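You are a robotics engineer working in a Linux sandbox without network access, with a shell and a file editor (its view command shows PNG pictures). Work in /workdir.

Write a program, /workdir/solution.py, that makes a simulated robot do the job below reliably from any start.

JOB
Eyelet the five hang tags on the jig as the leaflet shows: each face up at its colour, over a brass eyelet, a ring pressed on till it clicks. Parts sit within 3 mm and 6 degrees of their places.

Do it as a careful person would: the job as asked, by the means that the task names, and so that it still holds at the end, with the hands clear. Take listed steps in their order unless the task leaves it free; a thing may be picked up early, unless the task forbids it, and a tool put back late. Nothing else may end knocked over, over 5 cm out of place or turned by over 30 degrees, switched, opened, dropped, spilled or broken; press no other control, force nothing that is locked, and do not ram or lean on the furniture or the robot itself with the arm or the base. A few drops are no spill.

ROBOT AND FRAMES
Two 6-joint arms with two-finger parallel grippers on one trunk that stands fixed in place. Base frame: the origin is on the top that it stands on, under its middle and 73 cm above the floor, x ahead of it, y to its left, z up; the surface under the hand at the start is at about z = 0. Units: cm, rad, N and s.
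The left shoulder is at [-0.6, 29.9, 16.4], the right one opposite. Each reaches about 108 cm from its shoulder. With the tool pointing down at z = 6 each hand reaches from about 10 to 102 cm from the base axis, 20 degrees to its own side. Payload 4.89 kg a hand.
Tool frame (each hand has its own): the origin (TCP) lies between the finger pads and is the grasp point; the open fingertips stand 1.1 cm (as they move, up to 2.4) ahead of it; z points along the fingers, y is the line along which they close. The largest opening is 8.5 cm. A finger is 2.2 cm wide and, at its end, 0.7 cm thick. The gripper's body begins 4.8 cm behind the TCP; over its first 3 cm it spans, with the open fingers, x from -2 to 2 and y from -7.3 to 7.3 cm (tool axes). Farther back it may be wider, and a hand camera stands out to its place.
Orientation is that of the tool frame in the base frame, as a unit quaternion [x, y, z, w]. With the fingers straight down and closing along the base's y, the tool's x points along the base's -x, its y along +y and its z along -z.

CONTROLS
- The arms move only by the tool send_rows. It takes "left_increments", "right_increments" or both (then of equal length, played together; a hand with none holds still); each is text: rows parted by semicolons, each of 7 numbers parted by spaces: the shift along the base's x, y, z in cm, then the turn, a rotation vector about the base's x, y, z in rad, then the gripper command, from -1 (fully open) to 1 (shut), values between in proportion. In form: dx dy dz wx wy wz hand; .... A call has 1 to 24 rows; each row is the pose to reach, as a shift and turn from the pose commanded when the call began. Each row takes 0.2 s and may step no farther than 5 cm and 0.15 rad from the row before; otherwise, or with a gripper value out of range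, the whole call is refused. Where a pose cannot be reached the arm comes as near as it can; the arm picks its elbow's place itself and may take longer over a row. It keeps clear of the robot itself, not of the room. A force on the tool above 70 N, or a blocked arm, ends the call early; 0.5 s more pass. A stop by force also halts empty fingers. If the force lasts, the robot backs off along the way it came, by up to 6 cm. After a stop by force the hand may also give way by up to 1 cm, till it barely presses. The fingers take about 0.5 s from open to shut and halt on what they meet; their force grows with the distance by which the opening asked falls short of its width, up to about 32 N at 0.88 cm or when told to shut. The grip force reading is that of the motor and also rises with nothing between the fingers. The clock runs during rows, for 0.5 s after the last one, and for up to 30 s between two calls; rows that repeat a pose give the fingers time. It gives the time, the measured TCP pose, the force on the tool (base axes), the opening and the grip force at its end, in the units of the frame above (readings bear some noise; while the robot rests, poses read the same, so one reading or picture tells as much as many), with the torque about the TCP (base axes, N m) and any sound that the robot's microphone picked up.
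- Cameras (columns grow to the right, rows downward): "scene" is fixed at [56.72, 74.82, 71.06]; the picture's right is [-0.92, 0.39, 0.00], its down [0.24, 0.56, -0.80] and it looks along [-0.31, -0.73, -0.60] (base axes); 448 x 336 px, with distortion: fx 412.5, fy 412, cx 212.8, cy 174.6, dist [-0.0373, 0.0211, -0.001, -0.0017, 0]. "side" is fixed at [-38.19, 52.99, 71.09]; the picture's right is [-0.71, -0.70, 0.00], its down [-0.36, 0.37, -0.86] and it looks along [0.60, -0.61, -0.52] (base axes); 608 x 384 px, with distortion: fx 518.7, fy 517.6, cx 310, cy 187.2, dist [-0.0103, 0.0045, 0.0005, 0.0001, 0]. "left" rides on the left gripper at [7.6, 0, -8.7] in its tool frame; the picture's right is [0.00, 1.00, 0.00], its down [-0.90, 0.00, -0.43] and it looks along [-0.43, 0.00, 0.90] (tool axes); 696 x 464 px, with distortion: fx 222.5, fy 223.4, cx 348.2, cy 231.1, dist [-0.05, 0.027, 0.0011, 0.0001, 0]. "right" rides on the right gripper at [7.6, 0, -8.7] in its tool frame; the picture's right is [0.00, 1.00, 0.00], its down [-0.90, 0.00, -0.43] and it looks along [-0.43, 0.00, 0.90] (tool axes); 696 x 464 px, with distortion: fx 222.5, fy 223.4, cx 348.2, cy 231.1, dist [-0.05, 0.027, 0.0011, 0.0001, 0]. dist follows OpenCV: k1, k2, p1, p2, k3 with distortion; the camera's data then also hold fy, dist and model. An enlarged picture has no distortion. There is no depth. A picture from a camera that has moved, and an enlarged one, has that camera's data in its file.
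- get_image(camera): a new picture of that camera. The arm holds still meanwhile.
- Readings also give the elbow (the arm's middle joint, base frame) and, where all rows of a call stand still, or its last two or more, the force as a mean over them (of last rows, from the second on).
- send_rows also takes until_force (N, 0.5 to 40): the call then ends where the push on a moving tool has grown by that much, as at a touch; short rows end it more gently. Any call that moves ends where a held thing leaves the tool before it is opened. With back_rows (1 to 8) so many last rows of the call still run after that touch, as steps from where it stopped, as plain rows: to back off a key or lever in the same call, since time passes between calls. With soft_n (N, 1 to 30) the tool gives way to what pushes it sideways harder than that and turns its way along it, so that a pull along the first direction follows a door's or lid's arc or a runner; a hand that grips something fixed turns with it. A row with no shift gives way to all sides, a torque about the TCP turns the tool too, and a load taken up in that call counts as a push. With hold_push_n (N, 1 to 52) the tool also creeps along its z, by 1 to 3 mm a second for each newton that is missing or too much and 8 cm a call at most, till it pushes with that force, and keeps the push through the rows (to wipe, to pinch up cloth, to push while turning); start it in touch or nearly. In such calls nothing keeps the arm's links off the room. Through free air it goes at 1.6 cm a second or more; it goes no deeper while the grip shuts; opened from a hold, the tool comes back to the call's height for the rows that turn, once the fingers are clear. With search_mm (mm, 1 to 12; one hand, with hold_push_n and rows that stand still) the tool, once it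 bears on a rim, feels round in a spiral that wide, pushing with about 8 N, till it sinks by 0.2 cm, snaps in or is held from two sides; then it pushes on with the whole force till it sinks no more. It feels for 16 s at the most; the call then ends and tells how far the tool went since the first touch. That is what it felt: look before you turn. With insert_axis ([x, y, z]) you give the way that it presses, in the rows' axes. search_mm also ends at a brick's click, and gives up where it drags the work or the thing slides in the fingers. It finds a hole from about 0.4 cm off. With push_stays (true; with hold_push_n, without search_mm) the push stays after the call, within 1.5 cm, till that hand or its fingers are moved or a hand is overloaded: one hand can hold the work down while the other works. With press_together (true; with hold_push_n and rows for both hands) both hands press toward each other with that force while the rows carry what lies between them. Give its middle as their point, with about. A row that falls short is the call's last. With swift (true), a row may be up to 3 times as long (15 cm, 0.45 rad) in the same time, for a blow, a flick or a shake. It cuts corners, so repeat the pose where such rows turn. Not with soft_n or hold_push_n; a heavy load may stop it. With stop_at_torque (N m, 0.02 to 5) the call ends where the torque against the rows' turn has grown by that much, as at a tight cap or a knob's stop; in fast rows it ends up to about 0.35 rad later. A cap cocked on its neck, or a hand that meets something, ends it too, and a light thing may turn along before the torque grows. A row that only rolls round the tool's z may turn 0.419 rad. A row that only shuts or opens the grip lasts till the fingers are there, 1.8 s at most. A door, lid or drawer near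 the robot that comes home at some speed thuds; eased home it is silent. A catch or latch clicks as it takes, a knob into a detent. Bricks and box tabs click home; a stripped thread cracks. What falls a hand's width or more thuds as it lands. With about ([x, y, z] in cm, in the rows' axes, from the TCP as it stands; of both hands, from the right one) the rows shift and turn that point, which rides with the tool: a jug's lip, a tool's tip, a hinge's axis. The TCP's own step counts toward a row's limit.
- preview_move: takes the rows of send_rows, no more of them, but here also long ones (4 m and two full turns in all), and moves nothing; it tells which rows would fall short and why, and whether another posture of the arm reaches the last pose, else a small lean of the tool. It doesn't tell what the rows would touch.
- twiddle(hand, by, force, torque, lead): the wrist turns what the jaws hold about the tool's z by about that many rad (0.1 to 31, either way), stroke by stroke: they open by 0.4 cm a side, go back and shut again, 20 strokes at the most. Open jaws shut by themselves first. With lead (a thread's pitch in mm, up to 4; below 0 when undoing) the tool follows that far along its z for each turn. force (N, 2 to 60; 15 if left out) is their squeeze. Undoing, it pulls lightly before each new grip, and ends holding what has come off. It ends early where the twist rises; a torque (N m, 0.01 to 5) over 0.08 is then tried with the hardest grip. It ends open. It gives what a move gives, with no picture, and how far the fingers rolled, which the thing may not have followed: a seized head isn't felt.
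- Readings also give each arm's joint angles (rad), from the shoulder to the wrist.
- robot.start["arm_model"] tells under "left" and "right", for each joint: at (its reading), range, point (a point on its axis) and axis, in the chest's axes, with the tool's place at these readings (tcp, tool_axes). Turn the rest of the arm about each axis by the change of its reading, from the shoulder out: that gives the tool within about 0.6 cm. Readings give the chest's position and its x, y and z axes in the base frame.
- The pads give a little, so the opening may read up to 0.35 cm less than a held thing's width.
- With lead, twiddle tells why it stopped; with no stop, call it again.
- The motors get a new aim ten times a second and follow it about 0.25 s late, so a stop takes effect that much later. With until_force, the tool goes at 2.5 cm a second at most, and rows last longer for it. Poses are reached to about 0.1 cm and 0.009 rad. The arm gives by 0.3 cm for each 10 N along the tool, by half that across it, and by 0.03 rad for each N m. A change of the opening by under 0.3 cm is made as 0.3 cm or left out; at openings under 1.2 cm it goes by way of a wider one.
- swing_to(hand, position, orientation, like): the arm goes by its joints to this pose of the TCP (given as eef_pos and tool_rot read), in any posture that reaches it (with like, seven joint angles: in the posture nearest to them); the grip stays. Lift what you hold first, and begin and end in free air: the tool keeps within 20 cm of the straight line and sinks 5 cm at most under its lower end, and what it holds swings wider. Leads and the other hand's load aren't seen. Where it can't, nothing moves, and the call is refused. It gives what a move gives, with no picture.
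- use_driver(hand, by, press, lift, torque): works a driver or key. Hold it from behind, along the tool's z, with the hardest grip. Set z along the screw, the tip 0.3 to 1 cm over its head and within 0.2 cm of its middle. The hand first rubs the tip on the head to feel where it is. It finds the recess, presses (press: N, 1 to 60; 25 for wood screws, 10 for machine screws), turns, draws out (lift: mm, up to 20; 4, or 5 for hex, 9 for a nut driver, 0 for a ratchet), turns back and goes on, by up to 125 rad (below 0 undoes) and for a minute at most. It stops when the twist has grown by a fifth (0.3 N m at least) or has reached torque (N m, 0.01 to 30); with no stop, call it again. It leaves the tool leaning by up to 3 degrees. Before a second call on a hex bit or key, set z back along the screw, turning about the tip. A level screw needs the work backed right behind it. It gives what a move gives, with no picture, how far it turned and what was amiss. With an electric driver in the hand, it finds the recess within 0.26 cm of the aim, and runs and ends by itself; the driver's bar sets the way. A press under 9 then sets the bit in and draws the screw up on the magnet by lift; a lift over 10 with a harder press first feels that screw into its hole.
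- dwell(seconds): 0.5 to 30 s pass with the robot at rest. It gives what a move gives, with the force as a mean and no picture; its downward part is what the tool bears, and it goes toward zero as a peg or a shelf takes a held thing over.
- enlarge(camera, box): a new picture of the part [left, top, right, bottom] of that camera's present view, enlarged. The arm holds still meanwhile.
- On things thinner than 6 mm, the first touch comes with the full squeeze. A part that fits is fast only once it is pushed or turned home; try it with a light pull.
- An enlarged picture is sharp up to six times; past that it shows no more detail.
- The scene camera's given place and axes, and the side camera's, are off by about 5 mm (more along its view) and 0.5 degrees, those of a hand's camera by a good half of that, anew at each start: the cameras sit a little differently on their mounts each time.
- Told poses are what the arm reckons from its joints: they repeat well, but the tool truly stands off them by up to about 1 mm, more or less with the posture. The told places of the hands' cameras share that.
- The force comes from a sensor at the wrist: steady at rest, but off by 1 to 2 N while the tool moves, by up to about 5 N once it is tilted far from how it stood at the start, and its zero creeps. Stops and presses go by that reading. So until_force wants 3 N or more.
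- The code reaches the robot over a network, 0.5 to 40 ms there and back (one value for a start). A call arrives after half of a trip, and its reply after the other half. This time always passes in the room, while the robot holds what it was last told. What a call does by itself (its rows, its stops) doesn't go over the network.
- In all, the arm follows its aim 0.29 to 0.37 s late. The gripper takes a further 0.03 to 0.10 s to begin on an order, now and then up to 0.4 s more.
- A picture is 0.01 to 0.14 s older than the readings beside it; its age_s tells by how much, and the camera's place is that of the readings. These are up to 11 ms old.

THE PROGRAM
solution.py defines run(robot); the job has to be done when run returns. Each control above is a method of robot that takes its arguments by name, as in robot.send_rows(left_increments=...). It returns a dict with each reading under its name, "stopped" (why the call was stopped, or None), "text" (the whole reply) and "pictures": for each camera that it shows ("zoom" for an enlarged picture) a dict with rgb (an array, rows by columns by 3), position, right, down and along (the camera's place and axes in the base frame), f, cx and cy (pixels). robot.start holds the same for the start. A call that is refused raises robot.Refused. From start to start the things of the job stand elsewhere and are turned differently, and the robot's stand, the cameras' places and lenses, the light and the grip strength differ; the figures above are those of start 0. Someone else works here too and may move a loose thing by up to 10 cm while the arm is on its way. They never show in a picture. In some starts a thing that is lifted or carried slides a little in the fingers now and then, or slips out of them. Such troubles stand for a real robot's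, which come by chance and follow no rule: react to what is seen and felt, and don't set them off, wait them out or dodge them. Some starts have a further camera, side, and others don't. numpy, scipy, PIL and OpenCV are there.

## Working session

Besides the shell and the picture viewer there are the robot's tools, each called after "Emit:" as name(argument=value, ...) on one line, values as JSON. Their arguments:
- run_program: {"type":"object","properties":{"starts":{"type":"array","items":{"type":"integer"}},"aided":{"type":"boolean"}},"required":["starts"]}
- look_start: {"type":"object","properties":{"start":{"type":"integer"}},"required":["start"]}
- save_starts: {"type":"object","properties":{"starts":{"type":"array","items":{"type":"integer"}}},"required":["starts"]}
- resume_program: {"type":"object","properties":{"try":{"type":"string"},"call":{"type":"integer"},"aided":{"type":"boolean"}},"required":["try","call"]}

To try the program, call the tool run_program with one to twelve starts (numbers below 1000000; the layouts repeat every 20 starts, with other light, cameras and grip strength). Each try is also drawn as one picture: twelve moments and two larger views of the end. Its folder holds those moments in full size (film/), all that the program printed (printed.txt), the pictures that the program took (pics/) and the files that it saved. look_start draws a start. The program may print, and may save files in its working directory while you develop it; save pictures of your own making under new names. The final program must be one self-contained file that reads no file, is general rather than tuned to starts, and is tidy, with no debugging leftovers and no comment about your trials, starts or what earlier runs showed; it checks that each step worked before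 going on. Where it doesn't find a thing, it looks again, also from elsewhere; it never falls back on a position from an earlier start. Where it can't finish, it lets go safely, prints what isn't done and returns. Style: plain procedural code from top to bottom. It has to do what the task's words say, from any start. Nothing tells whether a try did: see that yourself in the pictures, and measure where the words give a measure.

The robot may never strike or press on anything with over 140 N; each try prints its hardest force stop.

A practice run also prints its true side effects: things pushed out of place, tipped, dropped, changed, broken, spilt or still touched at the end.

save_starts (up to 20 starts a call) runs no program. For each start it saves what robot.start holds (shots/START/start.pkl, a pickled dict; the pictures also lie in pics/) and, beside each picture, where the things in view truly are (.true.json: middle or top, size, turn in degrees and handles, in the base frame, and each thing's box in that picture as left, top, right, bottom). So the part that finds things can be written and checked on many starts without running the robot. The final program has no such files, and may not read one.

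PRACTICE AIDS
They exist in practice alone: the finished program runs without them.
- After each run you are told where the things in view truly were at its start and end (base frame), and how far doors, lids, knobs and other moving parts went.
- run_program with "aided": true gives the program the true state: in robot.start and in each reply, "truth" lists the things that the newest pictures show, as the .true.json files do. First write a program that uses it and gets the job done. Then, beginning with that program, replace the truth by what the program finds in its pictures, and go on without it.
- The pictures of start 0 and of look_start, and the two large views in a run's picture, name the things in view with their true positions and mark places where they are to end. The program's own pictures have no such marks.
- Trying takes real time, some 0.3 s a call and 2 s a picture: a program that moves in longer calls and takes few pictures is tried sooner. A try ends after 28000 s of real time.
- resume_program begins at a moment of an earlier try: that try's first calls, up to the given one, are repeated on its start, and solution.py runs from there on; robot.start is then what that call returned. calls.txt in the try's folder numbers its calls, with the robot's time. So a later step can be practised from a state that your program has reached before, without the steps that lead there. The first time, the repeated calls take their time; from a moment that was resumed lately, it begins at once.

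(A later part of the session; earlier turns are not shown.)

```bash
cd /workdir; cat dev/src/30_vision.py dev/src/40_motion.py
```

```text
# ---------------------------------------------------------------- fitting shapes to pictures

def camera_pose(picture):
    pose = frame(picture["position"])
    pose[:3, :3] = Rotation.from_matrix(np.c_[picture["right"], picture["down"], picture["along"]]).as_matrix()
    return pose


def lens_of(picture):
    dist = picture.get("dist")
    return (picture["f"], picture.get("fy") or picture["f"], picture["cx"] - 0.5, picture["cy"] - 0.5,
            np.zeros(5) if dist is None else np.array(dist, float))


def to_pixels(camera, lens, points):
    """Pixels of points in the base frame; what lies far outside the view is sent off the picture."""
    fx, fy, cx, cy, (k1, k2, p1, p2, k3) = lens
    local = (points - camera[:3, 3]) @ camera[:3, :3]
    depth = np.maximum(local[..., 2], 0.01)
    x, y = np.clip(local[..., 0] / depth, -3, 3), np.clip(local[..., 1] / depth, -3, 3)
    r2 = x * x + y * y
    bend = 1 + r2 * (k1 + r2 * (k2 + r2 * k3))
    return np.stack([fx * (x * bend + 2 * p1 * x * y + p2 * (r2 + 2 * x * x)) + cx,
                     fy * (y * bend + 2 * p2 * x * y + p1 * (r2 + 2 * y * y)) + cy], -1)


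def make_view(picture, mount, mount_error, opening):
    """A hand camera's picture with the camera's corrected pose and the gripper that blocks its sight."""
    told = camera_pose(picture)
    tool = told @ inv(mount)
    image = cv2.GaussianBlur(np.asarray(picture["rgb"], np.float32), (0, 0), 0.9)
    return dict(image=image, lens=lens_of(picture), told=told, camera=told @ mount_error, tool=tool,
                opening=opening, gripper=solids_at(gripper_solids(opening), tool))


def sample(image, pixels):
    pixels = pixels.astype(np.float32)
    return cv2.remap(image, pixels[..., 0], pixels[..., 1], cv2.INTER_CUBIC, borderMode=cv2.BORDER_REPLICATE)


def in_picture(view, pixels, margin=3):
    height, width = view["image"].shape[:2]
    return ((pixels > margin) & (pixels < (width - 1 - margin, height - 1 - margin))).all(-1)


def colour_at(view, points, blockers=()):
    """Median colour of the points that can be seen, or None."""
    pixels = to_pixels(view["camera"], view["lens"], points)
    seen = in_picture(view, pixels) & ~hidden(points, view["camera"][:3, 3], view["gripper"] + list(blockers))
    return np.median(sample(view["image"], pixels[None, seen])[0], axis=0) if seen.mean() > 0.3 else None


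def plan_view(view, centre, half, scale):
    """The picture laid out on the level plane through centre: image, its points, and where it is valid."""
    steps = np.arange(-half, half + 1) / scale
    points = centre + np.stack([*np.meshgrid(steps, steps), np.zeros((len(steps),) * 2)], -1)
    pixels = to_pixels(view["camera"], view["lens"], points)
    shrink = view["lens"][0] / np.linalg.norm(view["camera"][:3, 3] - centre) / scale
    image = cv2.GaussianBlur(view["image"], (0, 0), 0.4 * shrink) if shrink > 1.5 else view["image"]
    coarse = points[::3, ::3]
    free = ~hidden(coarse.reshape(-1, 3), view["camera"][:3, 3], view["gripper"]).reshape(coarse.shape[:2])
    free = free.repeat(3, 0).repeat(3, 1)[:len(steps), :len(steps)]
    return sample(image, pixels), points, in_picture(view, pixels) & free


def edge_maps(image, valid):
    """For eight directions, how plainly (0 to 1) an edge runs across that direction at each pixel."""
    tone = cv2.GaussianBlur(np.sqrt(np.maximum(image, 0) + 8), (0, 0), 0.8)
    gx, gy = cv2.Sobel(tone, cv2.CV_32F, 1, 0) / 8, cv2.Sobel(tone, cv2.CV_32F, 0, 1) / 8
    xx, xy, yy = (gx * gx).sum(2), (gx * gy).sum(2), (gy * gy).sum(2)
    floor = 0.02 + 4 * np.median((xx + yy)[valid]) if valid.any() else 1.0
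    maps = []
    for angle in np.arange(8) * np.pi / 8:
        c, s = np.cos(angle), np.sin(angle)
        across = xx * c * c + 2 * xy * c * s + yy * s * s
        maps.append(np.where(valid, across / (across + 3 * (xx + yy - across) + floor), 0.2).astype(np.float32))
    return maps


def search(view, shape, guesses, reach, scale, blockers=(), count=1):
    """Slides each guess over its level by up to reach. Gives the best (score, pose) pairs, well apart."""
    eye = view["camera"][:3, 3]
    centre = carry(guesses[0], (0, 0, shape["level"]))
    slide = int(np.ceil(reach * scale))
    half = slide + int((1.15 * shape["size"] + 1.0) * scale)
    image, _, valid = plan_view(view, centre, half, scale)
    maps = edge_maps(image, valid)
    best = np.zeros((2 * slide + 1,) * 2, np.float32)
    which = np.zeros(best.shape, int)
    for index, guess in enumerate(guesses):
        points, tangents = shown_edges(shape, guess, eye, blockers)
        if len(points) < 12:
            continue
        ends = carry(guess, np.stack([points, points + 0.01 * tangents]))
        cast = (eye + (ends - eye) * (centre[2] - eye[2]) / (ends[..., 2:] - eye[2]) - centre)[..., :2] * scale
        run = cast[1] - cast[0]
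        turns = np.round(np.arctan2(run[:, 0], -run[:, 1]) * 8 / np.pi).astype(int) % 8
        cells = np.clip(np.round(cast[0]).astype(int) + half - slide, 0, 2 * (half - slide))
        total = np.zeros_like(best)
        for (column, row), turn in zip(cells, turns):
            total += maps[turn][row:row + len(best), column:column + len(best)]
        total /= len(cells) + 8
        which[total > best] = index
        best = np.maximum(best, total)
    found = []
    for _ in range(count):
        row, column = np.unravel_index(best.argmax(), best.shape)
        shift = np.array([column - slide, row - slide, 0]) / scale
        found.append((float(best[row, column]), shifted(guesses[which[row, column]], shift)))
        cv2.circle(best, (int(column), int(row)), int(1.5 * scale), 0, -1)
    return found


def match_edges(view, points, tangents, reach):
    """Finds the nearest clear edge across each point. Gives its pixel, its normal and a weight."""
    pixels = to_pixels(view["camera"], view["lens"], points)
    run = to_pixels(view["camera"], view["lens"], points + 0.01 * tangents) - pixels
    run /= np.linalg.norm(run, axis=1, keepdims=True) + 1e-12
    normals = run[:, ::-1] * (1, -1)
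    offsets = np.arange(-reach - 1, reach + 1.01, 0.5)
    across = pixels[:, None] + offsets[:, None] * normals[:, None]
    profile = sum(sample(view["image"], across + along * run[:, None]) for along in (-1.5, 0, 1.5)) / 3
    slope = np.linalg.norm(profile[:, 2:] - profile[:, :-2], axis=2)
    before, here, after = slope[:, :-2], slope[:, 1:-1], slope[:, 2:]
    offsets = offsets[2:-2]
    contrast = here / np.sqrt(np.maximum(profile[:, 2:-2].mean(2), 0) + 20)
    merit = np.sqrt(contrast) * np.exp(-0.7 * (offsets / reach) ** 2) * ((here >= before) & (here >= after))
    pick = np.arange(len(points)), merit.argmax(1)
    a, b, c = before[pick], here[pick], after[pick]
    offset = offsets[pick[1]] + 0.5 * np.clip((a - c) / (2 * (a - 2 * b + c) - 1e-6), -0.5, 0.5)
    weights = (merit[pick] > 0) * contrast[pick] ** 2 / (contrast[pick] ** 2 + 0.3 ** 2)
    return pixels + offset[:, None] * normals, normals, weights * in_picture(view, pixels, reach + 2)


def solve(misfit, weights, start, spread, tolerance):
    """Robust least squares on the edges' misfit; each unknown is held toward 0 by its spread."""
    unknowns = start.copy()
    for _ in range(3):
        errors = misfit(unknowns)
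        slopes = np.stack([(misfit(unknowns + step) - errors) / 1e-4 for step in 1e-4 * np.eye(len(spread))], 1)
        trust = weights / (1 + (errors / tolerance) ** 2) / EDGE_ERROR ** 2
        normal = slopes.T @ (slopes * trust[:, None]) + np.diag(spread ** -2.0)
        unknowns = unknowns - np.linalg.solve(normal, slopes.T @ (trust * errors) + unknowns / spread ** 2)
    return unknowns


def edge_pairs(view, shape, pose, reach, blockers=()):
    """The shape's points that the view shows, each with the picture's edge nearest to it."""
    points, tangents = shown_edges(shape, pose, view["camera"][:3, 3], view["gripper"] + list(blockers))
    inside = in_picture(view, to_pixels(view["camera"], view["lens"], carry(pose, points)), reach + 2)
    if inside.sum() < 20:
        return None
    points, tangents = points[inside], tangents[inside]
    return (points, *match_edges(view, carry(pose, points), tangents @ pose[:3, :3].T, reach))


def misfit_of(pairs, camera, lens, pose):
    points, pixels, normals, _ = pairs
    return ((to_pixels(camera, lens, carry(pose, points)) - pixels) * normals).sum(1)


def fit(view, shape, pose, spread, reach, blockers=(), expected=None):
    """Draws a shape onto the edges within reach (cm) of it.

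    spread says how far it may stray from the expected pose, in that pose's axes.
    Gives the share of its edges that the picture confirms, and the pose.
    """
    expected = pose if expected is None else expected
    step = change(np.eye(4), inv(expected) @ pose)
    widest = max(3.0, reach * view["lens"][0] / np.linalg.norm(pose[:3, 3] - view["camera"][:3, 3]))
    for span in np.r_[np.geomspace(widest, 2, 2 + int(2.5 * np.log(widest / 2))), 2]:
        pairs = edge_pairs(view, shape, pose, span, blockers)
        if pairs is None:
            return 0.0, pose
        step = solve(lambda trial: misfit_of(pairs, view["camera"], view["lens"], stepped(expected, trial)),
                     pairs[3], step, np.array(spread, float), 0.2 + 0.25 * span)
        pose = stepped(expected, step)
    errors = misfit_of(pairs, view["camera"], view["lens"], pose)
    return float(np.mean(pairs[3] * np.exp(-(errors / 1.5) ** 2))), pose


# ---------------------------------------------------------------- the robot: readings, pictures, moves

def read_tool(reading, hand):
    return frame(reading[hand + "_eef_pos"], Rotation.from_quat(reading[hand + "_tool_rot"]).as_rotvec())


def tool_now(job, hand):
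    return read_tool(job["reading"], hand)


def opening_now(job, hand):
    return job["reading"][hand + "_width"]


def new_job(robot):
    job = dict(robot=robot, reading=robot.start, jig=None, leaflet=None, loose=[], homes=[], failed=[], pushed=[],
               laid=set(), pressed=set(), clicks=0)
    for hand in HANDS:
        picture, tool = robot.start["pictures"][hand], read_tool(robot.start, hand)
        foot = np.add(robot.start["arm_model"][hand]["point"][0], robot.start["chest position"]) * (1, 1, 0)
        job[hand] = dict(mount=inv(tool) @ camera_pose(picture), mount_error=np.eye(4), lens=lens_of(picture),
                         picture_size=np.array(np.shape(picture["rgb"])[1::-1]), foot=foot, aim=tool,
                         opening=FULL_OPENING, held=None, parked=False, patches=None)
    return job


def camera_at(job, hand, tool):
    return tool @ job[hand]["mount"] @ job[hand]["mount_error"]


def look(job, hand, kind=None, pose=None, margin=0.0):
    """A picture from a hand's camera; with kind and pose, enlarged to that thing and a margin round it."""
    arm = job[hand]
    if kind is None:
        picture = job["robot"].get_image(camera=hand)["pictures"][hand]
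    else:
        camera, size = camera_at(job, hand, tool_now(job, hand)), arm["picture_size"]
        pixels = to_pixels(camera, arm["lens"], carry(pose, SHAPES[kind]["rims"][:, :3]))
        border = margin * arm["lens"][0] / max(5.0, (pose[:3, 3] - camera[:3, 3]) @ camera[:3, 2])
        half = size / 2 * np.clip(((np.ptp(pixels, axis=0) + 2 * border) / size).max(), 1 / 6, 0.95)
        middle = np.clip((pixels.min(0) + pixels.max(0)) / 2, half, size - half)
        box = [int(round(value)) for value in (*(middle - half), *(middle + half))]
        picture = job["robot"].enlarge(camera=hand, box=box)["pictures"]["zoom"]
    return make_view(picture, arm["mount"], arm["mount_error"], opening_now(job, hand))


def rows_for(job, hand, poses):
    arm = job[hand]
    grip = np.clip(1 - 2 * arm["opening"] / FULL_OPENING, -1, 1)
    rows, turn = [], np.zeros(3)
    for pose in poses:
        step = change(arm["aim"], pose)
        # Past half a turn, a rotation vector has to grow on instead of flipping over.
        axis = step[3:] / (np.linalg.norm(step[3:]) + 1e-12)
        turn = step[3:] + 2 * np.pi * axis * np.round((turn - step[3:]) @ axis / (2 * np.pi))
        rows.append(" ".join("%.4f" % value for value in (*step[:3], *turn, grip)))
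    return {hand + "_increments": ";".join(rows)}


def play(job, hand, poses, pressing=False, **options):
    """One call through the poses. Gives the reason why it did not run out, or None."""
    arm = job[hand]
    try:
        reply = job["reading"] = job["robot"].send_rows(**rows_for(job, hand, poses), **options)
    except job["robot"].Refused as refusal:
        return str(refusal)
    trouble = reply["stopped"] or next((name for name in reply if "out of reach" in name), None)
    job["clicks"] += any(sound in str(reply.get("heard")) for sound in ("snap", "click"))
    # Rows count from the commanded pose, which the readings follow only to within a joint's step.
    error = change(poses[-1], tool_now(job, hand))
    if trouble or not pressing:
        steady = not trouble and np.linalg.norm(error[:3]) < 0.2
        arm["aim"] = nudged(poses[-1], error * (0.35 if steady else 1.0))
    else:
        arm["aim"] = poses[-1]
    arm["parked"] = False
    return trouble


def steps_through(start, waypoints, stride):
    poses = []
    for goal in waypoints:
        step = change(start, goal)
        count = max(1, int(np.ceil(max(np.linalg.norm(step[:3]) / stride, np.linalg.norm(step[3:]) / 0.14))))
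        poses += [nudged(start, step * (index + 1) / count) for index in range(count)]
        start = goal
    return poses


def move(job, hand, waypoints, stride=3.5, **options):
    """Straight moves through the waypoints. Gives the reason why the hand did not arrive, or None."""
    poses = steps_through(job[hand]["aim"], waypoints, stride) + [waypoints[-1]]
    while poses:
        count = len(poses) if len(poses) <= 21 else 18
        trouble = play(job, hand, poses[:count], **options)
        if trouble:
            return trouble
        poses = poses[count:]
    return None


def set_opening(job, hand, opening):
    job[hand]["opening"] = opening
    play(job, hand, [job[hand]["aim"]] * 3)
    return opening_now(job, hand)


def rise(job, hand, height):
    return move(job, hand, [shifted(job[hand]["aim"], height * UP)], stride=1.5)


def lower(job, hand, goal, axis, slow, force=4.0):
    """Comes down along axis to goal, the last slow cm gently, and stops at a touch. Gives how far it is short."""
    above = shifted(goal, slow * axis)
    if (tool_now(job, hand)[:3, 3] - above[:3, 3]) @ axis < 0.1 or not move(job, hand, [above], 1.0, until_force=6.0):
        move(job, hand, [goal], stride=0.15, until_force=force)
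    return (tool_now(job, hand)[:3, 3] - goal[:3, 3]) @ axis
```

```bash
cd /workdir; cat dev/src/50_plan.py
```

```text
# ---------------------------------------------------------------- planning grips and routes

def hand_boxes(opening):
    """Lower and upper corners of boxes round the fingers, the body, the camera and the wrist, in the tool frame."""
    solids = gripper_solids(opening) + [block((-4, -4.5, -20), (4, 4.5, -8)), block((2, -4.5, -13), (10, 4.5, -6.8)),
                                        block((-6, -6, -31), (6, 6, -18))]
    return np.array([solid[1] for solid in solids]), np.array([solid[2] for solid in solids])


def clearance(tool, boxes, points):
    local = carry(inv(tool), points)
    local = local[((local > boxes[0].min(0) - 3) & (local < boxes[1].max(0) + 3)).all(1)][:, None]
    gaps = np.maximum(np.maximum(boxes[0] - local, local - boxes[1]), 0)
    return np.sqrt((gaps ** 2).sum(2).min(initial=9.0))


def lowest(tool, boxes):
    return tool[2, 3] + np.minimum(boxes[0] * tool[2, :3], boxes[1] * tool[2, :3]).sum(1).min()


def fixed_points(job):
    """Points on the leaflet and on the robot's own post and feet."""
    points = [job[hand]["foot"] + 7.5 * direction(a) + z * UP for hand in HANDS for a in around(24) for z in (1, 4, 7)]
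    points += [2.5 * direction(a) + z * UP for a in around(8) for z in range(1, 40, 2)]
    if job["leaflet"] is not None:
        face = [(z * LEAFLET_SLOPE, y, z) for z in np.arange(0, LEAFLET_H, 1.5)
                for y in np.linspace(-LEAFLET_HALF - 0.5, LEAFLET_HALF + 0.5, 25)]
        points += list(carry(job["leaflet"], face))
    return np.array(points)


def obstacle_points(job, skip=None, target=None):
    """Points on all that the hand has to keep clear of; at a target on the jig, the grip allows for what is there."""
    tops = [(x + dx, y, PIN_TOP) for x in STATION_X for dx, y in ((0, ANVIL_Y), (EAR_X, REST_Y), (-EAR_X, REST_Y))]
    on_jig = carry(job["jig"], np.vstack([jig_shape(job["laid"])["rims"][:, :3], tops]))
    if target is not None:
        on_jig = on_jig[(np.abs(carry(inv(target), on_jig)[:, :2] + (1.0, 0)) > (3.5, 3.0)).any(1)]
    loose = [carry(part["pose"], SHAPES[part["kind"]]["rims"][::2, :3]) for part in job["loose"] if part is not skip]
    bars = np.vstack([straight_rim(rectangle(x, 0, *BAR_HALF), -0.1, 1)[:, :3] for x in STAND_BARS])
    stands = [carry(home["pose"], bars) for home in job["homes"] if home["kind"] == "tag"]
    return np.vstack([fixed_points(job), on_jig, *loose, *stands])


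def heading(hand, wrist_bearing, wrist_reach):
    return wrist_bearing + SIDE[hand] * np.arcsin(WRIST_SIDE / max(wrist_reach, WRIST_SIDE))


def stance(job, hand, tool):
    """A tool pose in the arm's terms: the wrist's bearing and reach, the height, the roll, and the lean."""
    wrist = carry(tool, (0, 0, -WRIST_BACK)) - job[hand]["foot"]
    lean = lean_to(-tool[:3, 2])
    yaw, reach = tool_yaw(frame(turn=-lean) @ tool), np.hypot(*wrist[:2])
    roll = wrapped(yaw - heading(hand, bearing(wrist), reach))
    return np.array([bearing(wrist), reach, tool[2, 3], roll, *carry(spun(-yaw), lean)[:2]])


def tool_in(job, hand, held_stance):
    wrist_bearing, reach, height, roll, *lean = held_stance
    tool = spun(roll + heading(hand, wrist_bearing, reach)) @ frame(turn=(*lean, 0)) @ tool_pose((0, 0, 0), 0)
    tool[:3, 3] = job[hand]["foot"] + reach * direction(wrist_bearing) + WRIST_BACK * tool[:3, 2]
    tool[2, 3] = height
    return tool


def within_reach(job, hand, tool):
    _, reach, _, roll, *_ = stance(job, hand, tool)
    from_other = np.hypot(*(carry(tool, (0, 0, -WRIST_BACK)) - job[other(hand)]["foot"])[:2])
    return WRIST_REACH[0] < reach < WRIST_REACH[1] and abs(roll) < ROLL_LIMIT and from_other > WRIST_REACH[0]


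def routes(job, hand, start, goal):
    """Ways from start to goal that sweep round the arm's foot and never roll through the wrist's stop."""
    hub = stance(job, hand, tool_pose((30, 14 * SIDE[hand], 0), 0))[:2]
    for height, by_hub in ((TRAVEL_Z, False), (TRAVEL_Z, True), (22.0, False), (22.0, True)):
        first, last = stance(job, hand, start), stance(job, hand, goal)
        first[2], last[2] = max(first[2], height), max(last[2], height)
        if not by_hub and height == TRAVEL_Z and np.linalg.norm(change(start, goal) / (2, 2, 9, .3, .3, .3)) < 1:
            yield [goal]
        stops = [first, *[np.r_[hub, end[2:]] for end in (first, last) if by_hub], last]
        poses = [tool_in(job, hand, first)]
        for a, b in zip(stops, stops[1:]):
            shares = np.linspace(0, 1, 41)
            fine = [tool_in(job, hand, a + share * (b - a)) for share in shares]
            steps = [np.linalg.norm(change(p, q) / (3.4, 3.4, 3.4, .135, .135, .135)) for p, q in zip(fine, fine[1:])]
            done = np.r_[0, np.cumsum(steps)]
            marks = np.interp(np.linspace(0, done[-1], int(done[-1]) + 2)[1:], done, shares)
            poses += [tool_in(job, hand, a + share * (b - a)) for share in marks]
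        yield poses + [goal]


def passable(job, hand, poses):
    """Whether the robot itself finds every pose in reach."""
    chosen = poses if len(poses) <= 24 else [poses[int(at)] for at in np.linspace(0, len(poses) - 5, 20)] + poses[-4:]
    try:
        return "every row is in reach" in job["robot"].preview_move(**rows_for(job, hand, chosen))["text"]
    except job["robot"].Refused:
        return False


def clear_routes(job, hand, start, goal, load=None):
    """The routes on which the hand and its load keep clear of the leaflet and the robot's post and feet."""
    points, boxes = fixed_points(job), hand_boxes(job[hand]["opening"])
    if load is not None:
        body = carry(load["grip"], SHAPES[load["kind"]]["rims"][:, :3])
        boxes = np.vstack([boxes[0], body.min(0)]), np.vstack([boxes[1], body.max(0)])
    needed = min(1.0, 0.8 * clearance(start, boxes, points), 0.8 * clearance(goal, boxes, points))
    for poses in routes(job, hand, start, goal):
        if all(clearance(pose, boxes, points) >= needed for pose in poses):
            yield poses


def route_to(job, hand, goal, then=()):
    """A route to goal from which the poses in then can be reached too, or None."""
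    if not all(within_reach(job, hand, pose) for pose in (goal, *then)):
        return None
    for poses in clear_routes(job, hand, job[hand]["aim"], goal, job[hand]["held"]):
        if passable(job, hand, poses + list(then)):
            return poses
    return None


def park(job, hand):
    """Takes a hand up and out to its own side."""
    if not job[hand]["parked"]:
        poses = route_to(job, hand, tool_pose((38, 33 * SIDE[hand], 48), 0))
        job[hand]["parked"] = poses is not None and not move(job, hand, poses)


def other(hand):
    return HANDS[1 - HANDS.index(hand)]


def hand_near(place):
    return "left" if place[1] > 0 else "right"


def go_to(job, hand, goal):
    """Parks the other hand and takes this one to goal. Gives whether it arrived."""
    park(job, other(hand))
    poses = route_to(job, hand, goal)
    return poses is not None and not move(job, hand, poses)


def grip_on(kind, yaw, pitch):
    """The tool's pose in a part's frame. A leaning hand grips near the lower corner of its pads."""
    part = PARTS[kind]
    corner = min(1.0, 1.6 * abs(pitch))
    height = part["tips"] + (PAD_HALF - corner) * abs(np.sin(pitch))
    pad = (-np.sign(pitch) * corner, 0, finger_tip(part["width"]))
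    return tool_pose((part["grip_x"], 0, height), yaw, pitch) @ inv(frame(pad))


def round_grips(part):
    """Ways to take an upright round part: the tool's pose, the part's pose in the tool's frame, the width, a cost."""
    kind, pose, width = part["kind"], part["pose"], PARTS[part["kind"]]["width"]
    boxes = hand_boxes(width + 1.0)
    for yaw in around(16):
        for pitch, offset in [(pitch, 0.0) for pitch in PITCHES] + [(0.0, 0.6), (0.0, -0.6)]:
            tool = pose @ shifted(grip_on(kind, yaw, pitch), offset * direction(yaw))
            if lowest(tool, boxes) > foot_of(part)[2] + 0.05:
                yield dict(kind=kind, tool=tool, grip=inv(tool) @ pose, width=width, sink=0.0,
                           cost=2.5 * abs(pitch) + 0.7 * abs(offset))


def loose_solids(job, skip=None):
    return [solid for part in job["loose"] if part is not skip
            for solid in solids_at(SHAPES[part["kind"]]["solids"], part["pose"])]


def firm_solids(job, part):
    """The jig, the tags' stands and the ground on which a part lies."""
    ground = block((-200, -200, -5), (200, 200, min(MAT_H, foot_of(part)[2])))
    stands = [solid for home in job["homes"] if home["kind"] == "tag" for solid in solids_at(STAND, home["pose"])]
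    return [ground] + stands + solids_at(jig_shape(job["laid"])["solids"], job["jig"])


def headroom(tools, width, reach, solids):
    """How far the hand has to stay above each tool pose for its fingertips to pass over the solids.

    The fingers shut to width and sweep a strip that ends at reach from the middle.
    """
    tips = [(x, side * y, finger_tip(width)) for x in (-PAD_HALF, 0, PAD_HALF) for side in (-1, 1)
            for y in np.linspace(width / 2 - 0.2, reach, 3)]
    points = np.array([carry(tool, tips) for tool in tools])[:, None] + 0.04 * np.arange(20)[:, None, None] * UP
    return 0.04 * hidden(points.reshape(-1, 3), 1e4 * UP, solids).reshape(points.shape[:3]).any(2).sum(1)


def tag_grips(job, part):
    """Ways to take a tag by its long edges. Over something else, the hand sinks the last bit only as far as it can."""
    pose, tools, costs, pitches = part["pose"], [], [], []
    slant = np.arcsin(pose[2, 1])
    # The hand may follow a sideways slant only in part, so that the lower finger still gets down beside the tag.
    for skew in (0.0, np.clip(slant / 2, -0.12, 0.12), np.clip(slant, -0.25, 0.25)) if abs(slant) > 0.04 else (0.0,):
        base = stepped(pose, (0, 0, -abs(skew) * TAG_W / 2, -skew, 0, 0))
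        for yaw, pitch, back in itertools.product(around(2), PITCHES[:5], range(5)):
            tools.append(base @ shifted(grip_on("tag", yaw, pitch), (-back, 0, 0)))
            costs.append(0.25 * back + 3.5 * abs(pitch) + 3 * abs(skew))
            pitches.append(pitch)
    over_loose = headroom(tools, TAG_W, TAG_W / 2 + 1.3, loose_solids(job, part))
    lifts = np.maximum(over_loose, headroom(tools, TAG_W, TAG_W / 2 + 1.3, firm_solids(job, part)))
    for tool, cost, pitch, lift, over in zip(tools, costs, pitches, lifts, over_loose):
        # A shallow pinch holds only with the pads' corners: their flat ends would ride up on the tag.
        if lift < 0.7 and (pitch or lift == 0 and tilt(pose) < 0.06):
            # Firm things stop the hand by touch. Another tag would be tipped or dragged, so the hand stays over it.
            floor, top = max(0.0, over - 0.07), lift + 0.2 * (lift > 0)
            yield dict(kind="tag", tool=shifted(tool, top * UP), grip=inv(shifted(tool, floor * UP)) @ pose,
                       width=TAG_W, sink=top - floor, cost=cost + 3 * lift + over)


def righting_grips(part):
    """Ways to take an overturned round part by its widest place and to turn it up by leaning the hand over.

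    Here grip is the frame that has to be set level. From a lean under 1.2 rad the part rights itself.
    """
    kind, pose = part["kind"], part["pose"]
    waist, body = carry(pose, (0, 0, WAIST[kind])), carry(pose, SHAPES[kind]["rims"][:, :3])
    pad, lean, toward = frame((0, 0, finger_tip(2 * RING_R) - 0.3)), tilt(pose), bearing(pose[:3, 2])
    for turn in around(16):
        yaw, sense = toward + turn, -np.sign(np.cos(turn))
        across = (body - waist) @ direction(yaw + np.pi / 2)
        middle = waist + (across.max() + across.min()) / 2 * direction(yaw + np.pi / 2)
        turnable = abs(np.sin(turn)) < 0.1 or lean > 2.9
        for back in (0.65, 0.45, 0.25, 0.0) if turnable else (0.0,):
            swing = min(lean, back + 0.7) * turnable
            tool = tool_pose(middle, yaw, -sense * back) @ inv(pad)
            level = pad @ inv(tool_pose(RING_R * UP, 0, sense * (swing - back)))
            yield dict(kind=kind, tool=tool, grip=level, width=np.ptp(across), sink=0.0, cost=4.0 * (1.35 - swing))


def hover_over(tool):
    return shifted(tool, HOVER * UP)


def drawn_back(tool):
    """The hover before a grip: a leaning hand also stands back, as it has to beside the robot's foot."""
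    return shifted(hover_over(tool), -HOVER * tool[:3, 2] * (1, 1, 0))


def awkwardness(job, hand, tool, boxes, points):
    """What speaks against a pose: little room round the hand, or a wrist near its stop. Infinite if it won't do."""
    if not (within_reach(job, hand, tool) and within_reach(job, hand, hover_over(tool))):
        return np.inf
    room = clearance(tool, boxes, points)
    return np.inf if room < 0.12 else 0.25 / min(room, 1.2) + 0.05 * stance(job, hand, tool)[3] ** 2


def set_downs(job, hand, load, target, points):
    """Tool poses that bring a load to target: (awkwardness, pose), the best first."""
    boxes = hand_boxes(load["width"] + 0.7)
    tools = [target @ spun(angle) @ inv(load["grip"]) for angle in around(1 if load["kind"] == "tag" else 16)]
    rated = [(awkwardness(job, hand, tool, boxes, points), tool) for tool in tools]
    return sorted((pair for pair in rated if pair[0] < np.inf), key=lambda pair: pair[0])


def plan_grip(job, part, grips, target):
    """A hand, a route and one of the grips with which the part can be taken and then brought to target, or None."""
    points, end_points = obstacle_points(job, skip=part), obstacle_points(job, part, target)
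    near, options = hand_near(part["pose"][:3, 3]), []
    for grip in grips:
        tool, boxes = grip["tool"], hand_boxes(grip["width"] + 1.0)
        cost = grip["cost"] + 0.5 * np.linalg.norm(lean_to(-tool[:3, 2]))
        cost += sum(1.5 for failed in job["failed"] if apart(failed, tool) < 1.2 and abs(failed[:3, 1] @ tool[:3, 1]) > 0.85)
        options += [(cost + awkwardness(job, hand, tool, boxes, points) + 1.5 * (hand != near), hand, grip)
                    for hand in HANDS]
    tries = dict.fromkeys(HANDS, 0)
    for cost, hand, grip in sorted(options, key=lambda option: option[0]):
        ends = set_downs(job, hand, grip, target, end_points) if tries[hand] < 30 and cost < np.inf else []
        if not ends:
            continue
        tries[hand] += 1
        park(job, other(hand))
        # The last look may move the grip a little, so it must be in reach somewhat nearer to the arm's foot too.
        hover = drawn_back(grip["tool"])
        nearer = shifted(grip["tool"], 0.5 * direction(bearing(job[hand]["foot"] - hover[:3, 3])))
        poses = route_to(job, hand, hover, [stepped(nearer, (0, 0, -back, 0, 0, 0)) for back in (3.0, 1.5, 0.0)])
        onward = (way + [end] for _, end in ends[:3] for way in clear_routes(job, hand, hover, hover_over(end), grip))
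        if poses is not None and any(passable(job, hand, poses + way) for way in onward):
            return hand, poses, grip
    return None


def free_places(job, part):
    """Where a part can be set aside, the best first: a tag where it was found, others among the round parts."""
    if part["kind"] == "tag":
        return [home["pose"] for home in job["homes"] if home["station"] == part["station"]]
    homes = [foot_of(home) for home in job["homes"] if home["kind"] != "tag"]
    places = [(a + b) / 2 for index, a in enumerate(homes) for b in homes[index:]]
    points = obstacle_points(job, skip=part)
    room = [min(5.0, np.linalg.norm((points - place)[:, :2], axis=1).min()) for place in places]
    order = np.argsort([0.03 * np.linalg.norm(place - (30, 0, 0)) for place in places] - np.array(room))
    return [frame((*places[index][:2], MAT_H)) for index in order[:6]]
```

```bash
cd /workdir; cat dev/src/60_find.py
```

```text
# ---------------------------------------------------------------- finding things

def load_solids(job, hand, view):
    held = job[hand]["held"]
    return [] if held is None else solids_at(SHAPES[held["kind"]]["solids"], view["tool"] @ held["grip"])


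def patch_seen(job, view, jig, station, blockers=()):
    """The colour of a station's patch, or None where it is hidden."""
    points = carry(jig, grid(STATION_X[station] + PATCH_AT[0], PATCH_AT[1], 0.6, 0.4, 0.02))
    return colour_at(view, points, solids_at(jig_shape(job["laid"])["solids"], jig) + list(blockers))


def jig_in(job, hand, view, guess, reach, turn):
    """The jig's pose in a view, within reach (cm) and turn (rad) of the guess, or None."""
    shape, exact, blockers = jig_shape(job["laid"]), jig_shape(job["laid"], False), load_solids(job, hand, view)
    guesses = [guess @ spun(angle) for angle in 0.035 * np.arange(-int(turn / 0.035), int(turn / 0.035) + 1)]
    rated = []
    for start in [guess] + [pose for _, pose in search(view, shape, guesses, reach, 3, blockers, count=3)]:
        score, pose = fit(view, shape, start, JIG_SPREAD, 0.7, blockers)
        # The stations look alike but for their colours, so a fit that is a station off must lose.
        if job[hand]["patches"] is not None:
            colours = [patch_seen(job, view, pose, station, blockers) for station in STATIONS]
            score -= 0.1 * sum(colour is not None and station_for(job, hand, colour) != station
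                               for station, colour in enumerate(colours))
        rated.append((score - 0.08 * (apart(pose, guess) > 2 and reach < 20), pose))
    score, pose = max(rated, key=lambda pair: pair[0])
    note("jig", view, score, pose, [pair[0] for pair in rated])
    return fit(view, exact, pose, JIG_SPREAD, 0.2, blockers)[1] if score > 0.55 else None


def find_jig(job, hand):
    """Looks for the jig from above, from one place after another."""
    for x, y, yaw in ((27, 0, 0), (27, -6, np.pi / 2), (27, 6, -np.pi / 2), (34, 0, 0)):
        if go_to(job, hand, tool_pose((x, y, 25), yaw)):
            pose = jig_in(job, hand, look(job, hand), frame((27, 0, MAT_H + PLATE_H)), 22, np.pi)
            if pose is not None:
                job["jig"] = pose
                return True
    return False


def find_leaflet(job, hand):
    if go_to(job, hand, tool_pose((42, 0, 30), 0)):
        view = look(job, hand)
        guesses = [frame((48, 0, MAT_H), (0, 0, angle)) for angle in np.linspace(-0.4, 0.4, 41)]
        score, pose = search(view, SHAPES["leaflet"], guesses, 14, 3)[0]
        note("leaflet", view, score, pose)
        job["leaflet"] = pose if score > 0.45 else None
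    return job["leaflet"] is not None


def feel_plate(job, hand):
    """The height of the plate's middle as the fingertips feel it, or None."""
    job[hand]["opening"] = 1.2
    on_plate = job["jig"] @ frame((0, -0.3, finger_tip(1.2)))
    yaw = tool_yaw(tool_now(job, hand))
    goal = tool_pose(on_plate[:3, 3] - 1.2 * UP, yaw)
    if not go_to(job, hand, shifted(goal, 4.5 * UP)):
        return None
    short = lower(job, hand, goal, UP, 2.4)
    height = tool_now(job, hand)[2, 3] - finger_tip(opening_now(job, hand))
    rise(job, hand, 5)
    return height if short > 0.15 else None


def calibrate(job, hand):
    """Finds how a camera truly sits on its hand: the jig must look the same from four sides, at the height felt."""
    arm, shape = job[hand], jig_shape(job["laid"], False)
    arm["opening"] = FULL_OPENING
    middle = job["jig"][:3, 3]
    ahead = heading(hand, bearing(middle - arm["foot"]), np.linalg.norm((middle - arm["foot"])[:2]))
    sightings = []
    for roll, height in ((2.3, 12), (0.8, 7), (-0.8, 12), (-2.3, 7)):
        if go_to(job, hand, tool_pose(middle + height * UP, ahead + SIDE[hand] * roll)):
            view = look(job, hand)
            pose = jig_in(job, hand, view, job["jig"], 2, 0.05)
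            if pose is not None:
                sightings.append((view, pose, edge_pairs(view, shape, pose, 2)))
    height = feel_plate(job, hand) if len(sightings) >= 3 else None
    if height is None:
        return False
    jig = shifted(job["jig"], (height - middle[2]) * UP)

    def misfit(trial):
        return np.concatenate([misfit_of(pairs, stepped(view["told"], trial[:6]), view["lens"], stepped(jig, trial[6:]))
                               for view, _, pairs in sightings])

    weights, unknowns = np.concatenate([pairs[3] for _, _, pairs in sightings]), np.zeros(12)
    for tolerance in (20, 3, 1):
        unknowns = solve(misfit, weights, unknowns, np.array((.3, .3, .5, .01, .01, .01, 2, 2, .01, .05, .05, .1)), tolerance)
    note("calibration", None, np.median(np.abs(misfit(unknowns))), unknowns, height)
    if np.median(np.abs(misfit(unknowns))) > 0.8:
        return False
    arm["mount_error"], job["jig"] = stepped(np.eye(4), unknowns[:6]), stepped(jig, unknowns[6:])
    arm["patches"] = patch_tints(job, sightings)
    return arm["patches"] is not None


def grid(x, y, half_x, half_y, z):
    return np.array([(x + dx, y + dy, z) for dx in np.linspace(-half_x, half_x, 7) for dy in np.linspace(-half_y, half_y, 5)])


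def tint(colour):
    """Where a colour lies on the colour wheel; near 0 for white and grey."""
    red, green, blue = np.log(np.asarray(colour) + 15)
    return np.array([red - (green + blue) / 2, (green - blue) * np.sqrt(0.75)])


def patch_tints(job, sightings):
    """The tint of each station's colour patch over several views, or None."""
    tints = []
    for station in STATIONS:
        colours = [patch_seen(job, view, pose, station) for view, pose, _ in sightings]
        seen = [tint(colour) for colour in colours if colour is not None]
        if not seen:
            return None
        tints.append(np.median(seen, axis=0))
    return np.array(tints)


def station_for(job, hand, colour):
    """The station whose patch is most like a tag's colour."""
    patches = job[hand]["patches"]
    tints = np.vstack([patches, tint(colour)]) - patches[np.linalg.norm(patches, axis=1).argmin()]
    tints /= np.linalg.norm(tints, axis=1, keepdims=True) + 0.15
    return int(np.linalg.norm(tints[:-1] - tints[-1], axis=1).argmin())


def resting(kind, place, lean, angle):
    """A round part over place that leans about the level axis at angle, its lowest point on the level of place."""
    shape = SHAPES[kind]
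    pose = frame(turn=lean * direction(angle)) @ frame((0, 0, -shape["level"]))
    return shifted(pose, place - carry(pose, shape["rims"][:, :3])[:, 2].min() * UP)


def foot_of(part):
    """The point on the ground under a part's middle."""
    shape = SHAPES[part["kind"]]
    middle = carry(part["pose"], (0, 0, shape["level"]))
    return np.r_[middle[:2], carry(part["pose"], shape["rims"][:, :3])[:, 2].min()]


def kind_by_colour(view, kind, pose):
    """The round part whose colour, brass or black, fills the outline at pose; None if that is hidden."""
    body = np.vstack([round_rim(radius, z, 1)[:, :3] for radius, z in FILLINGS[kind]])
    inside = colour_at(view, carry(pose, body), solids_at(SHAPES[kind]["solids"], pose))
    if inside is None:
        return None
    note("colour", None, kind, inside, inside[:2].mean() - inside[2])
    return "eyelet" if inside[:2].mean() - inside[2] > 20 + 0.12 * inside.mean() else "ring"


def round_part_in(view, kind, place, reach):
    """A round part near place, upright, leaning or overturned: its pose, or None."""
    shape, best = SHAPES[kind], (0.0, None)
    for lean, count, handicap in LEANS[kind]:
        if best[0] < 0.75:
            guess = search(view, shape, [resting(kind, place, lean, angle) for angle in around(count)], reach, 14)[0][1]
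            score, pose = fit(view, shape, guess, (0.4, 0.4, 0.4, 0.2, 0.2, 1e-3), 0.17)
            best = max(best, (score - handicap, pose), key=lambda pair: pair[0])
    score, pose = best
    if score > 0.3 and tilt(pose) < 0.07:
        score, pose = fit(view, shape, frame(pose[:3, 3]), (0.4, 0.4, 0.4, 1e-3, 1e-3, 1e-3), 0.06)
    note(kind, view, score, pose)
    if score < 0.55 or kind_by_colour(view, kind, pose) != kind:
        return None
    # A ring is alike either way up.
    return stepped(pose, (0, 0, RING_H, np.pi, 0, 0)) if kind == "ring" and pose[2, 2] < 0 else pose


def tag_in(view, guess, reach, blockers):
    """A tag near the guess, pointing either way, level or aslant: its pose, or None."""
    shape, best = SHAPES["tag"], (0.0, None)
    level, back = frame(middle_of("tag", guess), (0, 0, bearing(guess[:3, 0]))), frame(-middle_of("tag", np.eye(4)))
    for slant in [(roll, pitch, 0) for pitch in (0, 0.3, -0.3) for roll in (0, 0.4, -0.4)]:
        for turn in (0, np.pi):
            if best[0] < 0.85:
                guesses = [level @ spun(turn + angle) @ frame(turn=slant) @ back for angle in np.linspace(-.12, .12, 7)]
                start = search(view, shape, guesses, reach, 5, blockers)[0][1]
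                score, pose = fit(view, shape, start, (0.4, 0.4, 0.5, 0.2, 0.1, 0.05), 0.4, blockers)
                hole = fit(view, TAG_HOLE, pose, (0.05, 0.05, 0.05, 1e-3, 1e-3, 1e-3), 0.0, blockers)[0]
                covered = hidden(carry(pose, TAG_HOLE["rims"][:, :3]), view["camera"][:3, 3], blockers).mean() > 0.5
                best = max(best, (score * min(1.0, 0.4 + max(hole, 0.5 * covered)), pose), key=lambda pair: pair[0])
    note("tag", view, *best)
    return best[1] if best[0] > 0.7 else None


def tag_station(job, hand, view, pose, blockers):
    """The station to which the colour at a tag's pose belongs, or None where that is hidden."""
    colour = colour_at(view, carry(pose, grid(-3.5, 0, 4.2, 1.8, TAG_H)), blockers)
    return None if colour is None else station_for(job, hand, colour)


def tag_blockers(job, skip=None):
    """What may hide a tag, set a little low so that it doesn't hide one that lies on it."""
    solids = solids_at(jig_shape(job["laid"])["solids"], job["jig"]) + loose_solids(job, skip)
    return solids_at(solids, frame(-0.15 * UP))


def look_closely(job, hand, kind, guess, skip=None):
    """An enlarged look at a loose part within a centimetre of the guess. Gives the part, or None."""
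    view = look(job, hand, kind, guess, 1.3)
    if kind != "tag":
        pose = round_part_in(view, kind, foot_of(dict(kind=kind, pose=guess)), 1.0)
        return None if pose is None else dict(kind=kind, pose=pose, station=None)
    blockers = tag_blockers(job, skip)
    pose = tag_in(view, guess, 1.0, blockers)
    station = None if pose is None else tag_station(job, hand, view, pose, blockers)
    return None if station is None else dict(kind=kind, pose=pose, station=station)


def spots(view, kind, masks):
    """Where a wide view shows something small that is brass or black, as the kind is: (strength, point) pairs."""
    scale, eye = 4, view["camera"][:3, 3]
    centre = np.r_[(eye[:2] + view["tool"][:2, 3]) / 2, MAT_H + 0.3]
    image, points, valid = plan_view(view, centre, 42 * scale, scale)
    tone = np.log(np.maximum(image, 0) + 12)
    sign = (tone[..., :2].mean(2) - tone[..., 2] if kind == "eyelet" else -tone.mean(2)).astype(np.float32)
    wide = cv2.getStructuringElement(cv2.MORPH_ELLIPSE, (4 * scale + 1,) * 2)
    masked = cv2.dilate(hidden(points.reshape(-1, 3), eye, masks).reshape(sign.shape).astype(np.uint8), None) > 0
    small = cv2.GaussianBlur(cv2.morphologyEx(sign, cv2.MORPH_TOPHAT, wide) * ~masked, (0, 0), 0.6 * scale)
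    peaks = (small == cv2.dilate(small, wide)) & (cv2.erode(valid.astype(np.uint8), wide) > 0) & (small > 0.15)
    return list(zip(small[peaks], points[peaks]))


def known_parts(job):
    """The kind and pose of each part that is accounted for."""
    return ([(part["kind"], part["pose"]) for part in job["loose"]]
            + [(kind, job["jig"] @ seat(station, kind)) for station, kind in job["laid"]])


def is_new(job, part, eye):
    """Whether a part is none of the known ones: a tag by its colour, a round part by where the eye sees it."""
    if part["kind"] == "tag":
        taken = [each["station"] for each in job["loose"]] + [station for station, kind in job["laid"] if kind == "tag"]
        return part["station"] not in [None] + taken
    sight = middle_of(part["kind"], part["pose"]) - eye
    return all(np.linalg.norm(np.cross(middle_of(kind, pose) - eye, sight)) > 1.3 * np.linalg.norm(sight)
               for kind, pose in known_parts(job) if kind == part["kind"])


def round_suspects(job, view, kind, jig_too):
    """Where a wide view may show a round part, on the table or else on top of the jig: (score, part) pairs."""
    eye, jig = view["camera"][:3, 3], solids_at(jig_shape(job["laid"])["solids"], job["jig"])
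    masks = solids_at([block((0, -LEAFLET_HALF - 1, -1), (20, LEAFLET_HALF + 1, 3))], job["leaflet"])
    masks += [] if jig_too else jig
    for each, pose in known_parts(job):
        if each != "tag" or not jig_too:
            masks += solids_at([block(*solid[1:3]) for solid in SHAPES[each]["solids"][:1]], pose)
    levels = np.arange(job["jig"][2, 3] + 1.5, MAT_H, -0.1)
    for strength, point in spots(view, kind, masks):
        ray = eye + np.outer((levels - eye[2]) / (point[2] - eye[2]), point - eye)
        ground = ray[np.argmax(np.r_[hidden(ray, eye, jig)[:-1], True])]
        place = ground + (ground - eye) * 0.4 / (ground[2] - eye[2]) - 0.4 * UP
        score, pose = search(view, SHAPES[kind], [frame(place)], 0.8, 7)[0]
        yield 1.5 * score * min(1.0, strength / 0.3), dict(kind=kind, pose=pose)


def tag_suspects(job, hand, view, jig_too):
    """Where a wide view may show a tag, low over the table or else on top of the jig: (score, part) pairs."""
    shape, eye, blockers = SHAPES["tag"], view["camera"][:3, 3], tag_blockers(job)
    for level in (MAT_H + STAND_H, job["jig"][2, 3] + 1.5)[:1 + jig_too]:
        guesses = [frame((*eye[:2], level), (0, 0, angle)) for angle in around(72)]
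        for _, guess in search(view, shape, guesses, 26, 3, count=20):
            score, pose = fit(view, shape, guess, (0.5, 0.5, 0.6, 0.15, 0.1, 0.1), 0.6, blockers)
            yield score - 0.15, dict(kind="tag", pose=pose, station=tag_station(job, hand, view, pose, blockers))


def middle_of(kind, pose):
    return carry(pose, ((TAG_NOSE - TAG_TAIL) / 2 if kind == "tag" else 0, 0, SHAPES[kind]["level"]))


def failures(job, part):
    """How often the hand has failed at the place where a part lies."""
    middle = frame(middle_of(part["kind"], part["pose"]))
    return sum(apart(failed, middle) < 0.5 * SHAPES[part["kind"]]["size"] + 1.0 for failed in job["failed"])


def missing(job, kind):
    """How many parts of a kind are neither on the jig nor known to lie somewhere."""
    return len(STATIONS) - sum(each == kind for each, _ in known_parts(job))


def note_parts(job, hand, view, kind, jig_too):
    """Takes a close look at what a wide view suggests, the likeliest first, and notes the parts that are new."""
    eye, tried = view["camera"][:3, 3], []
    rated = tag_suspects(job, hand, view, jig_too) if kind == "tag" else round_suspects(job, view, kind, jig_too)
    rated = sorted(rated, key=lambda pair: -pair[0])
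    note("suspects", view, kind, [(round(score, 2), guess["pose"][:3, 3]) for score, guess in rated])
    for score, guess in rated:
        middle = middle_of(kind, guess["pose"])
        worth = score > 0.45 and apart(guess["pose"], view["camera"]) < 30 and is_new(job, guess, eye)
        if worth and missing(job, kind) > 0 and len(tried) < 8 and all(np.linalg.norm(middle - at) > 1.5 for at in tried):
            tried.append(middle)
            part = look_closely(job, hand, kind, guess["pose"])
            if part is not None and is_new(job, part, eye):
                job["loose"].insert(0, part)


def forget(job, part):
    job["loose"] = [each for each in job["loose"] if each is not part]


def recheck_tags(job, view, noted):
    """Forgets those of the tags noted earlier that a wide view shows to have been shifted since."""
    for part in noted:
        if part["kind"] == "tag" and apart(part["pose"], view["camera"]) < 18:
            spread = (0.2, 0.2, 0.2, 0.02, 0.02, 0.03)
            if 0 < fit(view, SHAPES["tag"], part["pose"], spread, 0.2, tag_blockers(job, part))[0] < 0.75:
                note("shifted", view, part["station"])
                forget(job, part)


def outlooks_round(job, place):
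    """Places (x, y, height, yaw) from which to look for a thing that was lost at place, the nearest first."""
    foot = job[hand_near(place)]["foot"]
    outward = bearing(place - foot)
    x, y, _ = foot + max(WRIST_REACH[0] + 2, np.hypot(*(place - foot)[:2])) * direction(outward)
    return ([(x, y, 17, outward + turn) for turn in (1.8, -1.2, 0.3)]
            + sorted(OUTLOOKS, key=lambda at: np.hypot(*at[:2] - place[:2])))


def survey(job, kinds, lost_at=None):
    """Looks over the table, from one place after another, till all parts of these kinds are accounted for."""
    earlier = [part for part in job["loose"] if part["kind"] in kinds]
    for x, y, height, yaw in OUTLOOKS if lost_at is None else outlooks_round(job, lost_at):
        wanted = [kind for kind in kinds if missing(job, kind) > 0]
        hand = hand_near((x, y))
        job[hand]["opening"] = FULL_OPENING
        if wanted and go_to(job, hand, tool_pose((x, y, height), yaw)):
            view = look(job, hand)
            for kind in wanted:
                note_parts(job, hand, view, kind, jig_too=bool(job["homes"]))
            recheck_tags(job, view, earlier)
            earlier = []
```

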